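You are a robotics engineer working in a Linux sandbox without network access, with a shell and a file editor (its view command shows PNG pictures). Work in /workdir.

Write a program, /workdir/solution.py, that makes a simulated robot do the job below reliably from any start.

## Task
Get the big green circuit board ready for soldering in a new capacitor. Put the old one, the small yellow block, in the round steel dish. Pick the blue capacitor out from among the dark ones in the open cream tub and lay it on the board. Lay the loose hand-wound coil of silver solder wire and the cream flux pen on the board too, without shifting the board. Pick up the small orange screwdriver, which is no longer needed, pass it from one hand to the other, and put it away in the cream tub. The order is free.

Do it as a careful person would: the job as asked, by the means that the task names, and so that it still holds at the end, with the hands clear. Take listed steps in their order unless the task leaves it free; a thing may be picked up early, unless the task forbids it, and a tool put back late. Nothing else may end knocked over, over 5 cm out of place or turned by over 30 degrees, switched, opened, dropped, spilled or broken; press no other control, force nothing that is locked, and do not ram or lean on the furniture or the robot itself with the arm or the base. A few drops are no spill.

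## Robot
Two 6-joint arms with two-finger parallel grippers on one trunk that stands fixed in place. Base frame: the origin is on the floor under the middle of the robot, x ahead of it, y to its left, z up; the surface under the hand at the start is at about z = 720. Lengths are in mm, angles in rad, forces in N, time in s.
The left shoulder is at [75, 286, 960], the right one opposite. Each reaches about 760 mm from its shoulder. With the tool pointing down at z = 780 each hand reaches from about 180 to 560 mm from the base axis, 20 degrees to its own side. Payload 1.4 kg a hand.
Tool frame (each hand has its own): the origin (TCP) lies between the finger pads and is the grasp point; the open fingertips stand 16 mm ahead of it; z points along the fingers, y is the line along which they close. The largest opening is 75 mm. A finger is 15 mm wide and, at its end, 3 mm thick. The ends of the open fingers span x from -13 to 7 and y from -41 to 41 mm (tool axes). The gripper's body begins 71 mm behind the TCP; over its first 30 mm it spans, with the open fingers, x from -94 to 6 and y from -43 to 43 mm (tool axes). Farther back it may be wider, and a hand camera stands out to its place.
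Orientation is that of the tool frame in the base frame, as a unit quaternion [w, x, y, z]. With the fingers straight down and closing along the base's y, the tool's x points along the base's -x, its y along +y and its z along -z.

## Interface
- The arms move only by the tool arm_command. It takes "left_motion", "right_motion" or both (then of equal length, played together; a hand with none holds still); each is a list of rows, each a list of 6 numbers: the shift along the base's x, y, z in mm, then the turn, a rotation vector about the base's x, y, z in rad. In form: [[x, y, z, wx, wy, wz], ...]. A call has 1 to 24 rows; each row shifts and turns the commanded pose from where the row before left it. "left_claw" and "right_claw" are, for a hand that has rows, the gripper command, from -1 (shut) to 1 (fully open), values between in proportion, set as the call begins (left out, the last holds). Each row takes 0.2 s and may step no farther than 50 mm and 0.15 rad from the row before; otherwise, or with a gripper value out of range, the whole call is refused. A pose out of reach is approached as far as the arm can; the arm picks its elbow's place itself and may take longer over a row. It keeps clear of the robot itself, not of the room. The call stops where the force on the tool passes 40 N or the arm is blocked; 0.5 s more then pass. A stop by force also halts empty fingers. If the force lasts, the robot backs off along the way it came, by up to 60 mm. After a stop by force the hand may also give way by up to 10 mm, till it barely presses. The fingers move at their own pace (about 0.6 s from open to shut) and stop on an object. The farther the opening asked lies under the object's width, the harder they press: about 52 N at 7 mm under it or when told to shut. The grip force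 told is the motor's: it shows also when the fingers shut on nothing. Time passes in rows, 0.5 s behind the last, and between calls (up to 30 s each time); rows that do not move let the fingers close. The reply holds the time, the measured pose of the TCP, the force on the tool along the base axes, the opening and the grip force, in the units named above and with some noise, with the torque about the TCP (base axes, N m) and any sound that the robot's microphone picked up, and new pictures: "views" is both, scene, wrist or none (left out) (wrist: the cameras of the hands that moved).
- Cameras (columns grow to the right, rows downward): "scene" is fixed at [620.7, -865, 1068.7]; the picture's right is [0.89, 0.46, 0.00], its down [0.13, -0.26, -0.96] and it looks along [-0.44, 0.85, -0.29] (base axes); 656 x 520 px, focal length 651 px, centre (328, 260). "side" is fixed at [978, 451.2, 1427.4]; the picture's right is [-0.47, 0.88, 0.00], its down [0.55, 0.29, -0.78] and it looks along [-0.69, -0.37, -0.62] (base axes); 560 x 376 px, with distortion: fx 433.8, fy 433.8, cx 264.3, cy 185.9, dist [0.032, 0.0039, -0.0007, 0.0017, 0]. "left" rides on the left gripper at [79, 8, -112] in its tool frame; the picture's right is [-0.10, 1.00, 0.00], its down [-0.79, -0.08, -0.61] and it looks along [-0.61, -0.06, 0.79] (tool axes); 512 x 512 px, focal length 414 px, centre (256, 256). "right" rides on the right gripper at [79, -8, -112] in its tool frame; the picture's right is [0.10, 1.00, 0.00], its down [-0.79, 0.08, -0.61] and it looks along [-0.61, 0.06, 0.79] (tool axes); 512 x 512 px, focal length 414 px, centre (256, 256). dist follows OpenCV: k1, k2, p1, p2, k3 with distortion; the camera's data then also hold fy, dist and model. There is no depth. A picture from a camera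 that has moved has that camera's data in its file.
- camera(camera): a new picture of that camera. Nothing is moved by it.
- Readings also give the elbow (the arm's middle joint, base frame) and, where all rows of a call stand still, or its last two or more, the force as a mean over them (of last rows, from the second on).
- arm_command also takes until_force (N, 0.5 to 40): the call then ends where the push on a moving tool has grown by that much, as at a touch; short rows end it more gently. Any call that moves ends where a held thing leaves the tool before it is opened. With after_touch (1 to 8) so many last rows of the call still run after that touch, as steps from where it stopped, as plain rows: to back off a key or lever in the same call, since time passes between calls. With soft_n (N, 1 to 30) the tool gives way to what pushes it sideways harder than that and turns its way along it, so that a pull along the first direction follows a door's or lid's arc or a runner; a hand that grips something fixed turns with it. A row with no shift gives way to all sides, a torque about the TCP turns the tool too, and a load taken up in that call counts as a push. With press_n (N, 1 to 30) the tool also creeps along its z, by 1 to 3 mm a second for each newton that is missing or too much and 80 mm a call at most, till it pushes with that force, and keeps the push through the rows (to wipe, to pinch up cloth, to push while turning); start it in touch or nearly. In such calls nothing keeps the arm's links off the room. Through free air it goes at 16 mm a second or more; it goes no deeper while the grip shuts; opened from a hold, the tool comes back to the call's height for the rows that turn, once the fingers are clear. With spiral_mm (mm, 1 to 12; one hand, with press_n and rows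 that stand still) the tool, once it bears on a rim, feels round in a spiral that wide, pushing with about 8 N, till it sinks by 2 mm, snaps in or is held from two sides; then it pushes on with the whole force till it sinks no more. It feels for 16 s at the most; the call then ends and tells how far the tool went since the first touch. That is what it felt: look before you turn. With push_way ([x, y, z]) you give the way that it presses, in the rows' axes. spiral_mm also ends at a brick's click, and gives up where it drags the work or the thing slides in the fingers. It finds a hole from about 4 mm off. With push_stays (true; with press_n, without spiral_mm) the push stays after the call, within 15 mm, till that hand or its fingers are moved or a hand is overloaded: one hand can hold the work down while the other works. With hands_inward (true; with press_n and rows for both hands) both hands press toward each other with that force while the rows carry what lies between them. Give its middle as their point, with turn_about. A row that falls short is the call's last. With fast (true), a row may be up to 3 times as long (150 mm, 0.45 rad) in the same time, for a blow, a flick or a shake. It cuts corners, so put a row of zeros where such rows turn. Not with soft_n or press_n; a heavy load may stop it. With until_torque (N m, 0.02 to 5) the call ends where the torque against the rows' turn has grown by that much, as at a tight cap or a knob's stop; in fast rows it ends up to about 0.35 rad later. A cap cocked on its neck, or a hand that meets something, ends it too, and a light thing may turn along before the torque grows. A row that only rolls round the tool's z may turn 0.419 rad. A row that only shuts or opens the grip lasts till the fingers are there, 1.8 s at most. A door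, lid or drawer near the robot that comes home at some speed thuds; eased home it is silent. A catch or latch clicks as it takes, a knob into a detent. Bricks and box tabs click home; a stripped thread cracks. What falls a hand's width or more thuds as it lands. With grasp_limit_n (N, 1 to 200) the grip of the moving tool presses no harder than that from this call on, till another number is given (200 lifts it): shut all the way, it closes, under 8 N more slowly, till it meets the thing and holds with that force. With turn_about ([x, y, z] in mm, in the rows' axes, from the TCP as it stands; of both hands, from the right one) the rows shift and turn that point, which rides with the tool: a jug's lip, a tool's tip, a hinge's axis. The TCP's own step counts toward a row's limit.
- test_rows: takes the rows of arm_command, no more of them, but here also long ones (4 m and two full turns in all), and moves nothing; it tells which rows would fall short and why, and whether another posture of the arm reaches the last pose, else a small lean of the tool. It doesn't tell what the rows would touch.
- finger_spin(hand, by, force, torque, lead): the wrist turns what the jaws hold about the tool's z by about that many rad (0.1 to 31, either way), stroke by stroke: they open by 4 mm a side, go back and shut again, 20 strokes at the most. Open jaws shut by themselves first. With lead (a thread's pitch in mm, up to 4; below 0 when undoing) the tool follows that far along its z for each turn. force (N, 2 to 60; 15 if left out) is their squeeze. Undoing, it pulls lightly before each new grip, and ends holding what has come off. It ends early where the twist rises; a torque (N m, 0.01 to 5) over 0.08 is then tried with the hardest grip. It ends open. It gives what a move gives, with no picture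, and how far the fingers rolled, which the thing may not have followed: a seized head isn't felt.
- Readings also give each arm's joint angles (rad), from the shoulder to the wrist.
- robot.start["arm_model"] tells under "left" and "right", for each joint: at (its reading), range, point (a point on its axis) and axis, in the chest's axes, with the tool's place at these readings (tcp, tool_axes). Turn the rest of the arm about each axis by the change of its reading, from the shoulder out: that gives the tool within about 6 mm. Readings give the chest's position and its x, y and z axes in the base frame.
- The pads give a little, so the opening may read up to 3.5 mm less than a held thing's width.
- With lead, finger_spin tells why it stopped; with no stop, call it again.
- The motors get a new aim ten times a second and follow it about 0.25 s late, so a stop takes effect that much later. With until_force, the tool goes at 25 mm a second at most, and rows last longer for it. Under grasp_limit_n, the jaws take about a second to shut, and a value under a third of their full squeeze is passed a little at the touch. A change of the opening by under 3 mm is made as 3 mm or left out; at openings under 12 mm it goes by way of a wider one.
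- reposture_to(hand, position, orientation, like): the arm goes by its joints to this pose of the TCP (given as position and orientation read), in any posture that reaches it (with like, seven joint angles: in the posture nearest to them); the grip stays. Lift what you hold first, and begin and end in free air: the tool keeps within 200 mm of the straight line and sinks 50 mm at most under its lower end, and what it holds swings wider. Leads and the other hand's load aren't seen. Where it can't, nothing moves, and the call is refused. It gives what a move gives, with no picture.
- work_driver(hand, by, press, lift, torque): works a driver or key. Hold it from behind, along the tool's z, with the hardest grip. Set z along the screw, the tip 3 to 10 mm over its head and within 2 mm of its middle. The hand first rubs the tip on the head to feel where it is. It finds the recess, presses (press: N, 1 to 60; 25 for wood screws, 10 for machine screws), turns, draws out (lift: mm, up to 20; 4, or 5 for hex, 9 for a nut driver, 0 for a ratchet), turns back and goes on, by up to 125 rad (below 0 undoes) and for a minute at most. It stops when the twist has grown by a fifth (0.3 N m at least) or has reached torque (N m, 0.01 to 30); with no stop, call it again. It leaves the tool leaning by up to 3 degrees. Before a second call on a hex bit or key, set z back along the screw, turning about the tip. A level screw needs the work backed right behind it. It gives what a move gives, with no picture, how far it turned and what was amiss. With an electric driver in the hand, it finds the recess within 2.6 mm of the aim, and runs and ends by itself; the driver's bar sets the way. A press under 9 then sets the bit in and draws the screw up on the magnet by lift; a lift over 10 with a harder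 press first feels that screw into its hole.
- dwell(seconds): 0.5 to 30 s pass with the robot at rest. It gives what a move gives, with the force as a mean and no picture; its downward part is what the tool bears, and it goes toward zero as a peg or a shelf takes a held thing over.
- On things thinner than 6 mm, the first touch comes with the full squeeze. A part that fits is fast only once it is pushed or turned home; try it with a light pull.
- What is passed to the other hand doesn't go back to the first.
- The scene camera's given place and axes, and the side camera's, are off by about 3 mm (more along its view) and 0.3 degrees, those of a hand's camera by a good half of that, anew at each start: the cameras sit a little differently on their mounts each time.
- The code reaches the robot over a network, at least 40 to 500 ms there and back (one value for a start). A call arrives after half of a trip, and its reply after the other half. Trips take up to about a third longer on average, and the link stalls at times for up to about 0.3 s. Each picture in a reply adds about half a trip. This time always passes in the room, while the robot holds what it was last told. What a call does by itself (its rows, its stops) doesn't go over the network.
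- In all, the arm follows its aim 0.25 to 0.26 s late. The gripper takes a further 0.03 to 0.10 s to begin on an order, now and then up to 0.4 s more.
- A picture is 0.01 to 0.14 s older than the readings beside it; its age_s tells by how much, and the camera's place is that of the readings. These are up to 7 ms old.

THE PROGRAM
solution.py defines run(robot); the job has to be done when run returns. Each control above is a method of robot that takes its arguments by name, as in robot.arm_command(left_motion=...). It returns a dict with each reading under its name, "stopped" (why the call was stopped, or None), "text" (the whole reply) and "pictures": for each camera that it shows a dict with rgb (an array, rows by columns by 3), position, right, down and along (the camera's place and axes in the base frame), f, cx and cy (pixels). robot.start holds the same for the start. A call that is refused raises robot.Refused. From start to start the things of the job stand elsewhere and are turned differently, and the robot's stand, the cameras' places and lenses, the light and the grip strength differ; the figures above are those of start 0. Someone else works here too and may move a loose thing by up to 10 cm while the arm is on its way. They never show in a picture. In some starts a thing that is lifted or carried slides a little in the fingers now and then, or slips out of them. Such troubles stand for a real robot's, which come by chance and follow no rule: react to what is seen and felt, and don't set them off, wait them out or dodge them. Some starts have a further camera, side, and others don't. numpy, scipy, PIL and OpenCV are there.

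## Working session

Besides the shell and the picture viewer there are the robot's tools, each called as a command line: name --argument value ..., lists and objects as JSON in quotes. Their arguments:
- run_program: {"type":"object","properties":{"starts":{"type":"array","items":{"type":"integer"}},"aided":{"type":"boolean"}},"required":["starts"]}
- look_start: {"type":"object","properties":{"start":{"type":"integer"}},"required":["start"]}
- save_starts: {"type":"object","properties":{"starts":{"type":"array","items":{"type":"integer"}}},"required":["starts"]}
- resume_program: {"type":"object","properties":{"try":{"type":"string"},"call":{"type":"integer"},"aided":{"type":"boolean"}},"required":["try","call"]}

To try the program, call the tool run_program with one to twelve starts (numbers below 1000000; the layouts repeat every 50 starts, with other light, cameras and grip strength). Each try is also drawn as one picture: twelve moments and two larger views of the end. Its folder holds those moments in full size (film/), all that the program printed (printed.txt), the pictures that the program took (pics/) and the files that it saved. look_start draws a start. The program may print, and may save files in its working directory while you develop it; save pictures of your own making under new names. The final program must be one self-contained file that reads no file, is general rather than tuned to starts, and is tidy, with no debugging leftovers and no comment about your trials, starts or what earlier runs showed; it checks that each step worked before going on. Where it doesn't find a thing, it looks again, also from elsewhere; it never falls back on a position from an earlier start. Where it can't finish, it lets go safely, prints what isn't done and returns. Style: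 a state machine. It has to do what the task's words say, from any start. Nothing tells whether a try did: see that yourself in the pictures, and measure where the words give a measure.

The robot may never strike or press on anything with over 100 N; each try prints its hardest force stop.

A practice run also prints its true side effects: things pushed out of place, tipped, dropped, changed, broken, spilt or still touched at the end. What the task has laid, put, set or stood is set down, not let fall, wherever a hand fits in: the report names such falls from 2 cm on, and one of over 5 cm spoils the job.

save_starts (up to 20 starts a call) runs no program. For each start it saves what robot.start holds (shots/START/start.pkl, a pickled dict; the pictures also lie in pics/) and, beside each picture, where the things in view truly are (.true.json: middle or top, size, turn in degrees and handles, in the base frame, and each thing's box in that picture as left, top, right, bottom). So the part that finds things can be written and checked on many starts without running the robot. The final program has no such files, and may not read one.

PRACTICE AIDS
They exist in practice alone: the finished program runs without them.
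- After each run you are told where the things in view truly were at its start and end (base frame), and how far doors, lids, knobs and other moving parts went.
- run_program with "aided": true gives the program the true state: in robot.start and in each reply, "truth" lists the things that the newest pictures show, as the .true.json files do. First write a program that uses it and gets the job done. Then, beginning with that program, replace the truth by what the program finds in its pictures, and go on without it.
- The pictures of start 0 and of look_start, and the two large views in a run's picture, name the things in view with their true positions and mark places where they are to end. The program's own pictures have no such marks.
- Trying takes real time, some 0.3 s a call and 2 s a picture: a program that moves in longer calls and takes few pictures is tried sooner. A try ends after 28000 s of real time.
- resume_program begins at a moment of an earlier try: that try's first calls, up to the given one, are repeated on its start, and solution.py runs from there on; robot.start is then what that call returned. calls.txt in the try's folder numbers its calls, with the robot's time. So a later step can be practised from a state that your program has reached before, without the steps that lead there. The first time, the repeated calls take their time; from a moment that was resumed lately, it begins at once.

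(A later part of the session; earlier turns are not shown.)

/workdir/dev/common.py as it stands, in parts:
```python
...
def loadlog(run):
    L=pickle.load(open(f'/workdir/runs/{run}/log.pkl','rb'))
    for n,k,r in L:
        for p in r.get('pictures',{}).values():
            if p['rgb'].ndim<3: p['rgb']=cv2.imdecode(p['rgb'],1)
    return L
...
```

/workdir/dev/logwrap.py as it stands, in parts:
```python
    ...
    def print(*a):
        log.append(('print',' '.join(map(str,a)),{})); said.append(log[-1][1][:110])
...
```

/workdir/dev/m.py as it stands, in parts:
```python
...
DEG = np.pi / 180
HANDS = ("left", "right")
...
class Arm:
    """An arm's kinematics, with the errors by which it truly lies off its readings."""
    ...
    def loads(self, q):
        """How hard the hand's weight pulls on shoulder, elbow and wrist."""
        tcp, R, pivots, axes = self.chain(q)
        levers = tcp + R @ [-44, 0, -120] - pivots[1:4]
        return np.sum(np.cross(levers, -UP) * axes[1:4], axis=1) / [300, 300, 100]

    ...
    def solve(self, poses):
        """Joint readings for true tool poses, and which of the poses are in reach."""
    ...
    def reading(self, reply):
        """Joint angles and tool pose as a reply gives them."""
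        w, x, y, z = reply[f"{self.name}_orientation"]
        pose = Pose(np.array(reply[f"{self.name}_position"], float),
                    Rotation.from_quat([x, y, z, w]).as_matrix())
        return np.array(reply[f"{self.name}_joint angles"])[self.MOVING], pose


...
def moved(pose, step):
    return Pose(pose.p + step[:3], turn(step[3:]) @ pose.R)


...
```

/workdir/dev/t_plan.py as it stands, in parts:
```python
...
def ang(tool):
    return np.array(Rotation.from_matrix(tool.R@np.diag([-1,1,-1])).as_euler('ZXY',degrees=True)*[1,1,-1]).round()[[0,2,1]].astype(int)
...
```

```bash
cd /workdir/dev && cat > lag3.py <<'E'
from tr import *
def lags(run):
    L=loadlog(run); A={h:Arm(h,L[0][2]) for h in HANDS}; cmd={h:A[h].reading(L[0][2])[1] for h in HANDS}; prev={}
    for a in A.values(): a.limits[0,2]=0.2; a.limits+=[[-.06],[.06]]
    call=0
    for n,k,r in L:
        if n not in('state','print','fit','start'): call+=1
        if n!='arm_command': continue
        for h in HANDS:
            q,P=A[h].reading(r)
            if h+'_motion' in k:
                for row in k[h+'_motion']: cmd[h]=moved(cmd[h],np.array(row))
                (qc,qr),ok=A[h].solve([cmd[h],P]); pc,pr=prev.get(h,(qc,qr)); prev[h]=qc,qr
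                yield call,h,len(k[h+'_motion']),r['time_s'],(qc-pc)/DEG,(qr-pr)/DEG,(qc-qr)/DEG,A[h].loads(q),k,r
if __name__=='__main__':
    f=lambda v:' '.join('%5.2f'%x for x in v[:4])
    for c,h,n,t,dc,dr,lag,*_ in lags(sys.argv[1]):
        if int(sys.argv[2])<=c<=int(sys.argv[3]): print(c,h[0],'%2d'%n,t,'cmd',f(dc),'| got',f(dr),'| lag',f(lag))
E
python lag3.py 010_start5 43 68; python - <<'E'
import sys; sys.path.insert(0,'/workdir/dev')
from tr import *
from t_plan import ang
L=loadlog('010_start0'); C=[e for e in L if e[0] not in('state','print','fit')]
print(C[161][2]['text'][:700]); print([k for k in C[161][2]])
print(ang(Arm('right',L[0][2]).reading(C[161][2])[1]))
E
python tr.py 010_start0 164 168
```

```text
44 r  6 75.1 cmd  0.03  2.68  1.25 -3.53 | got  0.03  3.13 -0.59 -2.38 | lag  0.03  0.92  0.12 -0.32
45 r  2 76.1 cmd -0.01 -0.41  1.80 -1.16 | got  0.00  0.13  1.80 -1.28 | lag  0.02  0.39  0.13 -0.21
46 r  1 77.0 cmd -0.01 -0.56  0.02  0.12 | got -0.07 -0.02  0.06  0.32 | lag  0.07 -0.15  0.08 -0.41
47 r  5 78.6 cmd  0.07  1.06  3.07 -4.91 | got  0.09  0.21  2.97 -4.99 | lag  0.05  0.70  0.18 -0.33
48 r  2 79.8 cmd -0.00 -0.96 -1.03  1.99 | got  0.01  0.13 -0.61  1.65 | lag  0.04 -0.39 -0.23  0.01
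49 r  2 80.9 cmd -0.01 -1.11 -0.67  0.62 | got -0.02 -0.48 -1.00  0.72 | lag  0.05 -1.02  0.09 -0.09
50 r  2 82.0 cmd  0.01 -1.43 -1.07  2.09 | got  0.02 -1.49 -0.63  2.17 | lag  0.04 -0.97 -0.34 -0.17
51 r  2 83.1 cmd -0.01 -0.87 -2.56  2.98 | got -0.05 -0.73 -3.56  3.23 | lag  0.08 -1.11  0.66 -0.41
55 r  6 85.6 cmd  0.01  1.70  3.09 -3.15 | got -0.04  0.12  3.34 -3.02 | lag  0.13  0.47  0.41 -0.54
56 r  3 86.8 cmd  0.04  1.74 -0.55  0.01 | got  0.05  1.32  0.41 -0.69 | lag  0.13  0.90 -0.55  0.16
57 r  2 87.9 cmd -0.02  0.86  0.51 -1.19 | got  0.01  1.10 -0.08 -0.68 | lag  0.10  0.65  0.04 -0.36
58 r  4 89.3 cmd -0.02  1.13  1.76 -3.07 | got  0.12  1.02  1.75 -3.31 | lag -0.04  0.76  0.05 -0.12
59 r  4 90.8 cmd -0.14  1.56  0.85 -2.05 | got -0.11  1.17  1.29 -2.44 | lag -0.07  1.15 -0.39  0.28
60 r  3 92.0 cmd -0.02  1.64  0.04 -1.33 | got -0.09  1.99 -0.25 -0.50 | lag  0.00  0.80 -0.10 -0.56
61 r  1 92.8 cmd  0.06  0.26  0.53 -1.68 | got  0.00  0.07  0.46 -1.97 | lag  0.06  0.99 -0.02 -0.27
62 r  2 93.9 cmd  0.07  0.79  0.18 -0.43 | got  0.05  1.18 -0.07 -0.16 | lag  0.08  0.60  0.23 -0.54
63 r  2 95.1 cmd -0.00  0.00 -0.00  0.00 | got  0.01 -0.17  0.35 -0.35 | lag  0.07  0.78 -0.12 -0.19
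64 r  2 96.3 cmd -0.00 -0.00  0.00 -0.00 | got  0.00  0.00  0.00  0.00 | lag  0.07  0.78 -0.12 -0.19
65 r  2 97.4 cmd -0.00 -1.29 -0.41  1.70 | got  0.06  0.09 -0.42  1.50 | lag  0.00 -0.61 -0.11  0.01
66 r  2 98.6 cmd -0.07 -1.39 -0.16  0.38 | got -0.14 -1.13 -0.28  0.37 | lag  0.08 -0.86  0.01  0.01
67 r  2 99.7 cmd  0.08 -1.64 -0.70  2.20 | got  0.07 -1.64 -0.69  2.16 | lag  0.09 -0.86  0.01  0.05
68 r  2 100.7 cmd  0.01 -1.73 -1.47  3.23 | got  0.04 -1.73 -0.85  2.74 | lag  0.06 -0.86 -0.61  0.55
time_s: 201.4
left_position: [256.1, 506.3, 938.4]
left_orientation: [0.024, 0.016, 0.999, 0.025]
left_wrist_force: [-1.7, -1.2, -0.8]
left_wrist_torque: [0.01, -0.04, -0.01]
left_gripper_width: 60.0
left_finger_force: 0.0
left_joint angles: [-0.703, 0.113, 0.0, 1.866, 1.093, 1.576, -0.737]
left_elbow: [97.9, 332.1, 1222.2]
right_position: [205.3, -311.2, 869.4]
right_orientation: [-0.05, -0.09, 0.995, 0.002]
right_wrist_force: [1.6, -0.6, 2.1]
right_wrist_torque: [0.13, 0.3, 0.14]
right_gripper_width: 36.9
right_finger_force: 0.0
right_joint angles: [-0.012, -0.115, 0.0, 2.416, 0.942, 1.578, -0.192]
right_elbow: [50.0, -300.1, 1222.1]
right hand out of reach, approached as far as the arm ca
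['stopped', 'text', 'time_s', 'left_position', 'left_orientation', 'left_wrist_force', 'left_wrist_torque', 'left_gripper_width', 'left_finger_force', 'left_joint angles', 'left_elbow', 'right_position', 'right_orientation', 'right_wrist_force', 'right_wrist_torque', 'right_gripper_width', 'right_finger_force', 'right_joint angles', 'right_elbow', 'right hand out of reach, approached as far as the arm can', "right joints allow a turn about the tool's z of", 'chest position', 'chest axes', 'truth', 'pictures']
[10 -6  1]
164 r 2 (0 0 0)  -> (203.7 -311.7 870.2) F (2 -1 2) w36.9  T(205 -319 728)
== choose flux pen (204 -319 739)
== find flux pen (204 -319 739)
165 r 2 (0 0 0)  -> (203.9 -311.5 870.0) F (3 -0 2) w74.9  T(205 -319 728)
166 r 21 (5 12 302)  -> (199.1 -299.1 1003.8) F (-4 0 -3) w74.9  T(205 -319 728)
167 cam right T(205 -319 728) 99 t3
168 r 14 (5 7 0)  -> (199.3 -298.6 1003.7) F (-1 -1 -1) w74.9  T(205 -319 728)
```

```bash
cd /workdir; wc -l src/*.py dev/*.py; cat dev/mk.sh; cat src/10_core.py
```

```text
   349 src/10_core.py
   141 src/20_calib.py
   203 src/25_see.py
    98 src/30_body.py
   165 src/35_bench.py
   225 src/40_plan.py
   296 src/50_job.py
    82 dev/ba.py
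    26 dev/col.py
    46 dev/common.py
    11 dev/exp1.py
    21 dev/exp2.py
    21 dev/exp3.py
    21 dev/exp4.py
    19 dev/exp5.py
    29 dev/exp_head.py
    33 dev/fit.py
    38 dev/kin.py
    17 dev/lag.py
    29 dev/lag2.py
    18 dev/lag3.py
    38 dev/logwrap.py
  1477 dev/m.py
     8 dev/mask.py
    24 dev/meas.py
     8 dev/pics.py
    32 dev/t_heap.py
    28 dev/t_plan.py
    20 dev/t_see.py
    19 dev/t_x.py
    33 dev/tr.py
    28 dev/vis.py
    17 dev/watch.py
     8 dev/why.py
  3628 total
cd /workdir
cat src/*.py > dev/m.py
cat src/*.py dev/logwrap.py $1 > solution.py
"""Get the circuit board ready for soldering.

The robot first looks over the bench with both hand cameras and works out from
these pictures how far its arms truly lie from their readings.  A state machine
then takes each thing through find, aim, grasp, pass over, carry, set down and
check, and goes back to finding it whenever a step has not worked.

Lengths are in mm and angles in rad, in the base frame unless said otherwise.
"""
import copy
import enum
import itertools
from dataclasses import dataclass
from typing import NamedTuple

import cv2
import numpy as np
from scipy import ndimage, sparse
from scipy.optimize import least_squares
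from scipy.sparse.csgraph import connected_components
from scipy.spatial.transform import Rotation

DEG = np.pi / 180
HANDS = ("left", "right")
UP = np.array([0.0, 0.0, 1.0])
TABLE_Z = 720.0
TRAVEL_Z = 836.0


# --------------------------------------------------------------------------
# Geometry
# --------------------------------------------------------------------------

def turn(vector):
    """Rotation matrices of rotation vectors."""
    vector = np.asarray(vector, float)
    return Rotation.from_rotvec(vector.reshape(-1, 3)).as_matrix().reshape(vector.shape + (3,))


def turn_vector(matrix):
    return Rotation.from_matrix(matrix).as_rotvec()


def unit(vector):
    return vector / np.linalg.norm(vector, axis=-1, keepdims=True)


def apply(matrix, vector):
    return np.einsum("...ij,...j->...i", matrix, vector)


class Pose(NamedTuple):
    """A frame: its origin, and its axes as columns."""
    p: np.ndarray
    R: np.ndarray

    def __matmul__(self, other):
        return Pose(self.p + self.R @ other.p, self.R @ other.R)

    def inverse(self):
        return Pose(-self.R.T @ self.p, self.R.T)

    def place(self, points):
        return np.asarray(points, float) @ self.R.T + self.p

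    def local(self, points):
        return (np.asarray(points, float) - self.p) @ self.R

    def shifted(self, shift):
        return Pose(self.p + shift, self.R)

    def rolled(self, angle):
        """This frame turned about its own x axis."""
        return Pose(self.p, self.R @ turn([angle, 0, 0]))

    def at_height(self, z):
        return self.shifted((z - self.p[2]) * UP)

    @property
    def yaw(self):
        return np.arctan2(self.R[1, 0], self.R[0, 0])


def flat_pose(x, y, z, yaw=0.0):
    return Pose(np.array([x, y, z], float), turn(yaw * UP))


def hand_axes(heading, pitch=0.0, lean=0.0):
    """Tool axes with the fingers down and the camera facing `heading`; `pitch`
    swings the fingertips forward, and `lean` swings them to the left."""
    return (turn(heading * UP) @ turn([lean, 0, 0]) @ turn([0, -pitch, 0])
            @ np.diag([-1.0, 1.0, -1.0]))


# --------------------------------------------------------------------------
# The arm and its hand
# --------------------------------------------------------------------------

FULL_OPENING = 75.0
FINGERTIP = 16.0
FINGER_FRONT = 7.0
# Sections through a finger in the tool frame: z, x of its back, thickness.
FINGER_SECTIONS = np.array([(-72, -94, 23), (-56, -94, 23), (-47, -67, 20), (-35, -49, 16),
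                            (-20, -35, 12), (0, -19, 7), (FINGERTIP, -7, 3)])


def box_corners(xs, ys, zs):
    return np.array(list(itertools.product(xs, ys, zs)), float)


def hand_pieces(opening):
    """The hand as convex pieces, each given by its corners in the tool frame."""
    pieces = [box_corners((-94, 7), (-46, 46), (-95, -62))]
    for side in (-1, 1):
        sections = [box_corners((back, FINGER_FRONT),
                                (side * opening / 2, side * (opening / 2 + thick)), (z,))
                    for z, back, thick in FINGER_SECTIONS]
        pieces += [np.vstack(pair) for pair in zip(sections, sections[1:])]
    return pieces


def hand_points(opening):
    """Points on the outside of the fingers and the camera, in the tool frame."""
    points = [box_corners((75, 105), (-20, 20), (-137, -107))]
    for z in np.arange(FINGERTIP, -73, -8):
        back, thick = (np.interp(z, FINGER_SECTIONS[:, 0], FINGER_SECTIONS[:, k]) for k in (1, 2))
        half = opening / 2 + thick
        across = np.linspace(back, FINGER_FRONT, 2 + int(-back / 12))
        points.append(box_corners(across, (-half, half), (z,)))
    return np.vstack(points)


class Arm:
    """An arm's kinematics, with the errors by which it truly lies off its readings."""

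    MOVING = [0, 1, 3, 4, 5, 6]
    JOINTS, SAG, BASE, MOUNT, AIM = (slice(0, 6), slice(6, 9), slice(9, 12),
                                     slice(12, 15), slice(15, 18))
    ERROR_SPREAD = np.array([0.7 * DEG] * 3 + [3 * DEG] * 3 + [0.4 * DEG] * 3
                            + [10.0] * 3 + [1.5] * 3 + [0.2 * DEG] * 3)
    STRAIGHTEST_ELBOW = 32 * DEG

    def __init__(self, name, start):
        model = start["arm_model"][name]
        chest = Pose(np.array(start["chest position"]), np.array(start["chest axes"]).T)
        self.name = name
        self.home = np.array(model["at"])[self.MOVING]
        self.limits = np.array(model["range"])[self.MOVING].T + [[0.06], [-0.06]]
        self.limits[0, 2] = self.STRAIGHTEST_ELBOW
        self.pivots = chest.place(np.array(model["point"])[self.MOVING])
        self.axes = unit(np.array(model["axis"])[self.MOVING] @ chest.R.T)
        self.tool = chest @ Pose(np.array(model["tcp"]),
                                 turn(turn_vector(np.array(model["tool_axes"]).T)))
        self.errors = np.zeros(len(self.ERROR_SPREAD))

    def chain(self, q):
        """TCP, tool axes, joint pivots and joint axes at (many) joint angles."""
        R = np.broadcast_to(np.eye(3), q.shape[:-1] + (3, 3))
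        shift = np.zeros(q.shape[:-1] + (3,))
        pivots, axes = [], []
        for k in range(6):
            pivots.append(R @ self.pivots[k] + shift)
            axes.append(R @ self.axes[k])
            R = R @ turn(self.axes[k] * (q[..., k, None] - self.home[k]))
            shift = pivots[k] - R @ self.pivots[k]
        return R @ self.tool.p + shift, R @ self.tool.R, np.stack(pivots, -2), np.stack(axes, -2)

    def loads(self, q):
        """How hard the hand's weight pulls on shoulder, elbow and wrist."""
        tcp, R, pivots, axes = self.chain(q)
        levers = tcp + R @ [-44, 0, -120] - pivots[1:4]
        return np.sum(np.cross(levers, -UP) * axes[1:4], axis=1) / [300, 300, 100]

    def true_joints(self, q):
        return q + self.errors[self.JOINTS] + np.r_[0, self.errors[self.SAG] * self.loads(q), 0, 0]

    def correction(self, q, play=0.0):
        """The motion that takes the hand from where it is read to where it is."""
        true = Pose(*self.chain(self.true_joints(q) + play)[:2]).shifted(self.errors[self.BASE])
        return true @ Pose(*self.chain(q)[:2]).inverse()

    def solve(self, poses):
        """Joint readings for true tool poses, and which of the poses are in reach."""
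        goal = np.array([pose.p for pose in poses]) - self.errors[self.BASE]
        goal_R = np.array([pose.R for pose in poses])
        q = np.tile([0, 0.4, 1.6, 0.8, np.pi / 2, 0], (len(poses), 1))
        offsets = self.true_joints(q[0]) - q[0]
        out = goal - self.pivots[0]
        q[:, 0] = np.arctan2(out[:, 1], out[:, 0]) * self.axes[0, 2]
        for _ in range(16):
            tcp, R, pivots, axes = self.chain(q + offsets)
            miss = np.hstack([(goal - tcp) / 200, turn_vector(goal_R @ R.swapaxes(1, 2))])
            slopes = np.concatenate([np.cross(axes, tcp[:, None] - pivots) / 200, axes], axis=2)
            step = np.linalg.solve(slopes @ slopes.swapaxes(1, 2) + 1e-3 * np.eye(6),
                                   slopes @ miss[..., None])[..., 0]
            step /= np.maximum(1, np.abs(step).max(axis=1, keepdims=True) / 0.5)
            q = np.clip(q + step, *self.limits)
        return q, np.abs(miss).max(axis=1) < 2e-3

    def bearing(self, point):
        """The direction from the shoulder to a point."""
        return np.arctan2(point[1] - self.pivots[0, 1], point[0] - self.pivots[0, 0])

    def reading(self, reply):
        """Joint angles and tool pose as a reply gives them."""
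        w, x, y, z = reply[f"{self.name}_orientation"]
        pose = Pose(np.array(reply[f"{self.name}_position"], float),
                    Rotation.from_quat([x, y, z, w]).as_matrix())
        return np.array(reply[f"{self.name}_joint angles"])[self.MOVING], pose


# --------------------------------------------------------------------------
# Pictures
# --------------------------------------------------------------------------

def ramp(value, none, full):
    return np.clip((value - none) / (full - none), 0, 1)


def band(value, low, high, soft):
    return ramp(value, low - soft, low + soft) * ramp(value, high + soft, high - soft)


# Colours by hue (degrees), saturation and brightness.
COLOURS = {
    "yellow": lambda h, s, v: band(h, 42, 66, 2) * ramp(s, 0.33, 0.43) * ramp(v, 0.22, 0.34),
    "blue": lambda h, s, v: band(h, 195, 222, 4) * ramp(s, 0.28, 0.42) * ramp(v, 0.16, 0.28),
    "orange": lambda h, s, v: band(h, 12, 27, 2) * ramp(s, 0.42, 0.54) * ramp(s * v, 0.15, 0.27),
    "green": lambda h, s, v: band(h, 60, 108, 5) * ramp(s, 0.15, 0.3) * ramp(v, 0.18, 0.3),
    "cream": lambda h, s, v: band(h, 33, 66, 3) * band(s, 0.07, 0.48, 0.03) * ramp(v, 0.4, 0.55),
    "pale": lambda h, s, v: np.maximum(ramp(s, 0.49, 0.37) * ramp(v, 0.3, 0.42)
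                                       * (1 - band(h, 66, 160, 6) * ramp(s, 0.2, 0.3)),
                                       ramp(s, 0.23, 0.15) * ramp(v, 0.14, 0.22)),
}


class Patch(NamedTuple):
    """A level grid of points; its rows run along x and its columns along y."""
    x0: float
    x1: float
    y0: float
    y1: float
    z: float
    step: float

    def points(self):
        x, y = np.meshgrid(np.arange(self.x0, self.x1, self.step),
                           np.arange(self.y0, self.y1, self.step), indexing="ij")
        return np.stack([x, y, np.full(x.shape, float(self.z))], axis=-1)

    def point(self, row, column):
        return np.stack(np.broadcast_arrays(self.x0 + row * self.step,
                                            self.y0 + column * self.step, float(self.z)), axis=-1)


class View:
    """A picture with its camera.  `free` marks what the camera's own hand leaves in sight."""

    def __init__(self, picture, arm=None, reply=None):
        self.rgb = np.ascontiguousarray(picture["rgb"], np.uint8)
        axes = np.array([picture["right"], picture["down"], picture["along"]], float).T
        self.given = Pose(np.array(picture["position"], float), turn(turn_vector(axes)))
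        self.focal = np.array([picture["f"], picture.get("fy") or picture["f"]], float)
        self.centre = np.array([picture["cx"], picture["cy"]]) - 0.5
        self.distortion = None if picture.get("dist") is None else np.array(picture["dist"], float)
        self.arm = arm
        self.play = np.zeros(6)
        self.free = np.ones(self.rgb.shape[:2], np.uint8)
        self.colours = {}
        if arm:
            self.joints, self.read_tool = arm.reading(reply)
        self.update()
        if arm:
            self.hide(self.tool, reply[f"{arm.name}_gripper_width"])

    def update(self):
        """Work out the camera's true pose from the errors known so far."""
        if self.arm is None:
            self.pose = Pose(self.given.p + self.play[:3], turn(self.play[3:]) @ self.given.R)
            return
        errors = self.arm.errors
        mount = self.read_tool.inverse() @ self.given
        self.tool = self.arm.correction(self.joints, self.play) @ self.read_tool
        self.pose = self.tool @ Pose(mount.p + errors[Arm.MOUNT], turn(errors[Arm.AIM]) @ mount.R)

    def cover(self, corners, margin):
        """The pixels that a convex body covers, and so many more around them."""
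        covered = np.zeros_like(self.free)
        local = self.pose.local(corners)
        if local[:, 2].max() > 20:
            pixels = self.project(self.pose.place(np.maximum(local, [-np.inf, -np.inf, 20])))
            cv2.fillConvexPoly(covered, cv2.convexHull(np.round(pixels).astype(np.int32)), 1)
        return cv2.dilate(covered, np.ones((2 * margin + 1,) * 2, np.uint8))

    def hide(self, tool, opening):
        """Mark the pixels that a hand at this pose covers."""
        for piece in hand_pieces(opening):
            self.free &= ~self.cover(tool.place(piece), 5)

    def project(self, points):
        local = self.pose.local(points)
        flat = np.clip(local[..., :2] / np.maximum(local[..., 2:], 1e-3), -3, 3)
        if self.distortion is not None:
            k1, k2, p1, p2, k3 = self.distortion
            x, y = np.moveaxis(np.clip(flat, -1.2, 1.2), -1, 0)
            r2 = x * x + y * y
            gain = 1 + r2 * (k1 + r2 * (k2 + r2 * k3))
            flat = np.stack([x * gain + 2 * p1 * x * y + p2 * (r2 + 2 * x * x),
                             y * gain + p1 * (r2 + 2 * y * y) + 2 * p2 * x * y], axis=-1)
        return flat * self.focal + self.centre

    def slants(self, pixels):
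        """Pixels as tangents of their angles from the camera's axis."""
        flat = (np.asarray(pixels, float) - self.centre) / self.focal
        if self.distortion is None:
            return flat
        return cv2.undistortPoints(flat.reshape(-1, 1, 2), np.eye(3),
                                   self.distortion).reshape(flat.shape)

    def rays(self, pixels):
        flat = self.slants(pixels)
        return np.concatenate([flat, np.ones_like(flat[..., :1])], axis=-1) @ self.pose.R.T

    def on_level(self, pixels, z):
        """Where the rays through these pixels come down to the height z."""
        rays = self.rays(pixels)
        return self.pose.p + rays * (z - self.pose.p[2]) / np.minimum(rays[..., 2:], -1e-3)

    def sample(self, image, points):
        """The values of an image of this view at a two-dimensional array of points."""
        pixels = self.project(points).astype(np.float32)
        return cv2.remap(image, pixels, None, cv2.INTER_LINEAR)

    def colour(self, name):
        """How much each pixel has that colour, from 0 to 1."""
        if name not in self.colours:
            smooth = cv2.GaussianBlur(self.rgb.astype(np.float32) / 255, (0, 0), 0.7)
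            hsv = cv2.split(cv2.cvtColor(smooth, cv2.COLOR_RGB2HSV))
            self.colours[name] = COLOURS[name](*hsv).astype(np.float32)
        return self.colours[name]

    def shows(self, points):
        """Which points lie inside the picture and not behind a hand."""
        column, row = np.moveaxis(np.round(self.project(points)).astype(int), -1, 0)
        rows, columns = self.free.shape
        inside = (row >= 0) & (row < rows) & (column >= 0) & (column < columns)
        return inside & (self.free[row.clip(0, rows - 1), column.clip(0, columns - 1)] > 0)
```

```bash
cd /workdir; cat src/20_calib.py src/25_see.py
```

```text
# --------------------------------------------------------------------------
# Calibration: the arms' errors, from spots that several pictures share
# --------------------------------------------------------------------------

class Spots(NamedTuple):
    places: np.ndarray
    slants: np.ndarray
    looks: np.ndarray
    angles: np.ndarray


def find_spots(view):
    """Distinctive spots on the bench, described as they would look from above."""
    patch = Patch(150, 900, -620, 620, TABLE_Z + 10, 0.9)
    grid = patch.points()
    grey = (255 * (cv2.cvtColor(view.rgb, cv2.COLOR_RGB2GRAY) / 255) ** 0.7).astype(np.uint8)
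    above, free = cv2.split(view.sample(np.dstack([grey, view.free]), grid))
    free = cv2.erode(free, np.ones((9, 9), np.uint8))
    left, top, width, height = cv2.boundingRect(free)
    if min(width, height) < 30:
        return None
    window = np.s_[top:top + height, left:left + width]
    sift = cv2.SIFT_create(1500, contrastThreshold=0.02)
    keys, looks = sift.detectAndCompute(above[window], free[window])
    if len(keys) < 10:
        return None
    columns, rows = np.array([key.pt for key in keys]).T
    places = patch.point(rows + top, columns + left)
    return Spots(places, view.slants(view.project(places)),
                 np.sqrt(looks / looks.sum(axis=1, keepdims=True)),
                 np.array([key.angle for key in keys]))


def match_spots(a, b):
    """Index pairs of the spots that are the same in two pictures."""
    unlike = 2 - 2 * a.looks @ b.looks.T
    apart = np.hypot(*(np.subtract.outer(a.places[:, k], b.places[:, k]) for k in (0, 1)))
    turned = np.abs((np.subtract.outer(a.angles, b.angles) + 180) % 360 - 180)
    unlike[(apart > 130) | (turned > 35)] = 4
    best = unlike.argmin(axis=1)
    first, second = np.partition(unlike, 1, axis=1)[:, :2].T
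    mutual = unlike.argmin(axis=0)[best] == np.arange(len(best))
    own = np.flatnonzero(mutual & (first < 0.6 * second) & (first < 0.3))
    if len(own) >= 10:
        _, agree = cv2.findHomography(a.places[own, :2], b.places[best[own], :2], cv2.RANSAC, 8)
        if agree is not None and agree.sum() >= 8:
            return np.column_stack([own, best[own]])[agree[:, 0] > 0]
    return np.zeros((0, 2), int)


def track_spots(views):
    """Sightings of shared spots: in which view, of which spot, at what slant, roughly where."""
    found = [(k, spots) for k, spots in enumerate(map(find_spots, views)) if spots]
    starts = np.cumsum([0] + [len(spots.places) for _, spots in found])
    pairs = np.vstack([match_spots(found[a][1], found[b][1]) + starts[[a, b]]
                       for a, b in itertools.combinations(range(len(found)), 2)])
    links = sparse.coo_matrix((np.ones(len(pairs)), pairs.T), shape=(starts[-1],) * 2)
    count, spot = connected_components(links, directed=False)
    view = np.repeat([k for k, _ in found], np.diff(starts))
    tally = np.zeros((count, len(views)), int)
    np.add.at(tally, (spot, view), 1)
    keep = ((tally.sum(axis=1) >= 2) & (tally.max(axis=1) == 1))[spot]
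    return (view[keep], np.unique(spot[keep], return_inverse=True)[1],
            np.vstack([spots.slants for _, spots in found])[keep],
            np.vstack([spots.places for _, spots in found])[keep])


def camera_slopes(view):
    """How the camera shifts and turns with the view's own play and with its arm's errors."""
    if view.arm is None:
        return np.eye(6), None
    arm = view.arm
    _, R, pivots, axes = arm.chain(arm.true_joints(view.joints))
    joints = np.hstack([np.cross(axes, view.pose.p - arm.errors[Arm.BASE] - pivots), axes]).T
    return joints, np.hstack([joints, joints[:, 1:4] * arm.loads(view.joints), np.eye(6, 3),
                              np.kron(np.eye(2), R)])


def calibrate(arms, views):
    """Adjust the arms' errors till all pictures agree (a bundle adjustment).
    Returns for each arm how many sightings bear the result out."""
    view_of, spot_of, slants, rough = track_spots(views)
    if len(spot_of) == 0:
        return [0] * len(arms)
    spots = np.column_stack([np.bincount(spot_of, c) / np.bincount(spot_of) for c in rough.T])
    unknowns = [arm.errors for arm in arms] + [view.play for view in views]
    first = np.cumsum([0] + [len(part) for part in unknowns])
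    spread = np.concatenate([Arm.ERROR_SPREAD] * len(arms)
                            + [[0.12 * DEG] * 6 if view.arm else [3.0] * 3 + [0.2 * DEG] * 3
                               for view in views])
    focal = np.array([view.focal[0] for view in views])[view_of]
    spot_stiffness = np.array([1e-6, 1e-6, 1e-5])
    on_bench = np.ones(len(spots), bool)

    def blocks(data, columns, width):
        return sparse.bsr_matrix((data, columns, np.arange(len(data) + 1)),
                                 shape=(data.shape[1] * len(data), data.shape[2] * width)).tocsr()

    for tolerance in np.maximum(0.8, 60 * 0.7 ** np.arange(24)):
        to_cameras = np.zeros((len(views), 6, first[-1]))
        for k, view in enumerate(views):
            own, shared = camera_slopes(view)
            to_cameras[k, :, first[len(arms) + k]:first[len(arms) + k + 1]] = own
            if view.arm:
                index = arms.index(view.arm)
                to_cameras[k, :, first[index]:first[index + 1]] = shared
        to_cameras = to_cameras.reshape(-1, first[-1])

        axes = np.array([view.pose.R.T for view in views])[view_of]
        lines = spots[spot_of] - np.array([view.pose.p for view in views])[view_of]
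        local = apply(axes, lines)
        depth = np.maximum(local[:, 2], 50)
        seen = local[:, :2] / depth[:, None]
        miss = (seen - slants) * focal[:, None]
        off = np.linalg.norm(miss, axis=1)
        on_bench &= np.abs(spots[:, 2] - TABLE_Z) < 200
        weight = on_bench[spot_of] / np.hypot(1, off / tolerance) / max(0.7, tolerance / 4)
        by_spot = ((axes[:, :2] - seen[..., None] * axes[:, 2:])
                   * (weight * focal / depth)[:, None, None])
        by_camera = np.concatenate([-by_spot, np.cross(by_spot, lines[:, None])], axis=2)

        C, S = blocks(by_camera, view_of, len(views)), blocks(by_spot, spot_of, len(spots))
        miss = (miss * weight[:, None]).ravel()
        firmness = np.tile(np.diag(spot_stiffness), (len(spots), 1, 1))
        np.add.at(firmness, spot_of, by_spot.swapaxes(1, 2) @ by_spot)
        give = blocks(np.linalg.inv(firmness), np.arange(len(spots)), len(spots))
        spot_pull = S.T @ miss + ((spots - rough[0]) * UP * spot_stiffness).ravel()
        coupling = C.T @ S
        normal = (C.T @ C - coupling @ give @ coupling.T).toarray()
        pull = C.T @ miss - coupling @ (give @ spot_pull)
        step = -np.linalg.solve(to_cameras.T @ normal @ to_cameras + np.diag(spread ** -2),
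                                to_cameras.T @ pull + np.concatenate(unknowns) / spread ** 2)
        spots -= (give @ (spot_pull + coupling.T @ (to_cameras @ step))).reshape(-1, 3)
        for part, change in zip(unknowns, np.split(step, first[1:-1])):
            part += change
        for view in views:
            view.update()
    agreeing = np.bincount(view_of[(off < 1.5) & on_bench[spot_of]], minlength=len(views))
    return [sum(count for count, view in zip(agreeing, views) if view.arm is arm) for arm in arms]


# --------------------------------------------------------------------------
# The things, and finding them in pictures
# --------------------------------------------------------------------------

ROUND = np.linspace(0, 2 * np.pi, 24, endpoint=False) + np.pi / 24


def block(size):
    return box_corners(*[(-length / 2, length / 2) for length in size])


def rod(*sections):
    """Points round the x axis, from (x, radius) pairs."""
    return np.array([(x, radius * np.cos(a), radius * np.sin(a))
                     for x, radius in sections for a in ROUND[::2]])


def loop(z, radius, straight=0.0):
    """Points of a level circle, or of a square with round corners."""
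    ring = np.column_stack([np.cos(ROUND), np.sin(ROUND)])
    return np.column_stack([radius * ring + straight * np.sign(ring), np.full(len(ring), z)])


class Hold(NamedTuple):
    """A way to grip a thing: where along it, with the hand turned how, over what width."""
    along: float
    heading: float
    width: float


def holds(along, *widths):
    """Holds from evenly spaced sides, given the widths over half a turn."""
    return tuple(Hold(along, k * np.pi / len(widths), width) for k, width in enumerate(widths * 2))


@dataclass(frozen=True, eq=False)
class Shape:
    """A thing as convex parts of one colour each, in its own frame."""
    name: str
    parts: tuple
    height: float       # of its origin over what it rests on
    symmetry: float     # the turn after which it looks the same; 0 if it is round
    holds: tuple = ()
    slack: float = 2.0  # how far its outline may lie from the model's
    hole: float = 0.0   # radius of a middle that one sees through

    @property
    def points(self):
        return np.vstack([points for _, points in self.parts])

    @property
    def radius(self):
        return np.linalg.norm(self.points[:, :2], axis=1).max()


OLD_CAPACITOR = Shape("yellow capacitor", (("yellow", block((30, 20, 14))),), 7, np.pi,
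                      holds(0, 20, 30))
NEW_CAPACITOR = Shape("blue capacitor", (("blue", block((44, 36, 18))),), 9, np.pi,
                      holds(0, 36, 44))
COIL = Shape("coil of solder", (("pale", loop(0, 23)),), 4, 0, holds(0, *[47] * 12),
             slack=3.5, hole=13)
PEN = Shape("flux pen", (("cream", rod((-57.5, 10.5), (-20, 9))),
                         ("pale", rod((-20, 6.5), (57.5, 5.5)))), 8, 2 * np.pi, holds(-2, 13))
SCREWDRIVER = Shape("screwdriver",
                    (("orange", rod((-65.5, 4.5), (-62, 6.3), (-8, 6.3), (9, 4.5))),
                     ("pale", rod((9, 1.5), (65.5, 1.2)))), 6.3, 2 * np.pi,
                    holds(-50, 12) + holds(-14, 12))
DISH = Shape("steel dish", (("pale", loop(0, 44.5)),), 38, 0, slack=2.5)
TUB = Shape("tub", (("pale", np.vstack([loop(0, 31, 59), loop(-5, 31, 59), loop(-69, 20, 57)])),),
            69.5, np.pi / 2, slack=3.0)
BOARD = Shape("circuit board", (("green", block((177, 348, 0))),), 24.5, np.pi, slack=3.0)

BLOCKS = (OLD_CAPACITOR, NEW_CAPACITOR)
RODS = (PEN, SCREWDRIVER)
GOALS = (BOARD, TUB, DISH)


class Sighting(NamedTuple):
    pose: Pose
    agreement: float    # the share of the outline in sight that the pictures bear out
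    amount: float       # how many outlines' worth they bear out


def freedom(shift, rise, tilt, spin):
    """Likely motions of a thing, as columns of shift and turn."""
    return np.diag([shift, shift, rise, tilt, tilt, spin]).astype(float)


def outline(view, corners, count=48):
    """Points along the outline of a convex part, their pixels and the outward normals."""
    pixels = view.project(corners)
    ring = cv2.convexHull(pixels.astype(np.float32), returnPoints=False)[:, 0]
    ring = np.r_[ring, ring[0]]
    sides = np.diff(pixels[ring], axis=0)
    run = np.r_[0, np.cumsum(np.linalg.norm(np.diff(corners[ring], axis=0), axis=1))]
    stations = (np.arange(count) + 0.5) / count * run[-1]
    points = np.column_stack([np.interp(stations, run, c) for c in corners[ring].T])
    side = sides[np.searchsorted(run, stations).clip(1, len(sides)) - 1] + 1e-9
    return points, view.project(points), unit(np.column_stack([side[:, 1], -side[:, 0]]))


def edges(view, colour, corners, reach):
    """Looks across a part's outline for where its colour ends.  For each outline point in
    sight: the point, the normal, how far out the edge is (px; NaN if none) and px per mm."""
    points, pixels, normals = outline(view, corners)
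    scale = view.focal[0] / np.maximum(view.pose.local(points)[:, 2], 30)
    half, window = 12, 6 if reach < 5 else 4
    stride = np.maximum(reach * scale, 4) / half
    ticks = np.arange(-half - window, half + window) + 0.5
    probes = (pixels[:, None] + (stride[:, None] * ticks + 0.7)[..., None] * normals[:, None])
    probes = probes.astype(np.float32)

    def windows(image, how):
        sums = np.pad(cv2.remap(image, probes, None, how), ((0, 0), (1, 0))).cumsum(1, float)
        means = (sums[:, window:] - sums[:, :-window]) / window
        return means[:, :-window], means[:, window:]

    inside, outside = windows(view.colour(colour), cv2.INTER_LINEAR)
    clear = np.minimum(*windows(view.free, cv2.INTER_NEAREST)) > 0.99
    contrast = (inside - outside) * clear
    places = np.arange(-half, half + 1)
    best = np.argmax(contrast * (1 - 0.3 * np.abs(places) / half), axis=1)
    offsets = np.where(contrast[np.arange(len(best)), best] > 0.3, places[best] * stride, np.nan)
    seen = clear[:, half]
    return points[seen], normals[seen], offsets[seen], scale[seen]


def fit(shape, views, guess, motions, reaches=(12, 12, 8, 5, 4, 3)):
    """Move a guessed pose till the thing's outline lies on the edges in the pictures."""
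    views = [view for view in views if view.shows(guess.place(shape.points)).any()]
    amounts = np.zeros(motions.shape[1])
    pose = guess
    for reach in reaches:
        normal, pull = np.eye(len(amounts)), -amounts
        for view, (colour, corners) in itertools.product(views, shape.parts):
            points, normals, offsets, scale = edges(view, colour, pose.place(corners), reach)
            ways = motions[:3].T[:, None] + np.cross(motions[3:].T[:, None], points - pose.p)
            slopes = np.sum((view.project(points + 0.01 * ways) - view.project(points))
                            * normals, axis=2) / 0.01
            weight = np.nan_to_num(0.15 / (1 + (2.5 * offsets / np.maximum(reach * scale, 4)) ** 2))
            normal = normal + (slopes * weight) @ slopes.T
            pull = pull + slopes @ (weight * np.nan_to_num(offsets))
        amounts = amounts + np.linalg.solve(normal, pull)
        pose = Pose(guess.p + motions[:3] @ amounts, turn(motions[3:] @ amounts) @ guess.R)

    agreeing = in_sight = amount = 0.0
    for view, (colour, corners) in itertools.product(views, shape.parts):
        _, _, offsets, scale = edges(view, colour, pose.place(corners), 2 * shape.slack)
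        close = np.abs(offsets) <= np.maximum(shape.slack * scale, 1.5)
        agreeing += np.sum(close * scale)
        in_sight += np.sum(scale)
        amount += close.sum() / 48 / len(shape.parts)
    return Sighting(pose, agreeing / max(in_sight, 1e-6), amount)


def footprints(shape, yaw, step):
    """For each part a kernel that answers to its colour inside it and to none around it."""
    rim = 6 + shape.radius / 12
    middle = int((shape.radius + rim + 4) / step) + 1
    masks = []
    for _, corners in shape.parts:
        cells = (corners @ turn(yaw * UP).T)[:, 1::-1] / step + middle
        masks.append(np.zeros((2 * middle + 1,) * 2, np.uint8))
        cv2.fillConvexPoly(masks[-1], cv2.convexHull(np.round(cells * 8).astype(np.int32)), 1,
                           shift=3)
    gaps = np.array([ndimage.distance_transform_edt(1 - mask) * step for mask in masks])
    hole = np.hypot(*(np.indices(masks[0].shape) - middle)) * step < shape.hole
    kernels = []
    for mask, gap in zip(masks, gaps):
        inside = (mask > 0) & ~hole
        around = [(gap <= gaps.min(axis=0)) & (gap > 3) & (gap < 3 + rim)] + [hole] * hole.any().item()
        kernel = inside / inside.sum() - np.mean([area / area.sum() for area in around], axis=0)
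        kernels.append(kernel.astype(np.float32))
    return kernels


def guesses(shape, views, area, surface, count=5):
    """Likely poses, with their scores, of a thing in an area (x from, to; y from, to).
    `surface` is a function that gives the height of what it would lie on."""
    patch = Patch(*area, 0, 2.0 if shape.radius < 80 else 4.0)
    grid = patch.points()
    grid[..., 2] = surface(grid) + shape.height
    maps = np.zeros((len(shape.parts),) + grid.shape[:2], np.float32)
    total = np.full(grid.shape[:2], 0.02, np.float32)
    for view in views:
        pixels = view.project(grid).astype(np.float32)
        line = view.pose.p - grid
        sharpness = view.focal[0] * np.maximum(line[..., 2], 0) / np.sum(line ** 2, axis=-1)
        weight = cv2.remap(view.free, pixels, None, cv2.INTER_NEAREST) * sharpness
        total += weight
        for layer, (colour, _) in zip(maps, shape.parts):
            layer += weight * cv2.remap(view.colour(colour), pixels, None, cv2.INTER_LINEAR)
    yaws = np.arange(0, shape.symmetry or 0.01, min(0.4, 6 * patch.step / shape.radius))
    scores = np.array([np.mean([cv2.filter2D(layer / total, -1, kernel) for layer, kernel
                                in zip(maps, footprints(shape, yaw, patch.step))], axis=0)
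                       for yaw in yaws])
    best = scores.max(axis=0)
    peaks = np.argwhere((best == ndimage.maximum_filter(best, 15)) & (best > 0.08))
    peaks = sorted(map(tuple, peaks), key=lambda cell: -best[cell])[:count]
    return [(flat_pose(*grid[cell], yaws[scores[:, cell[0], cell[1]].argmax()]), best[cell])
            for cell in peaks]
```

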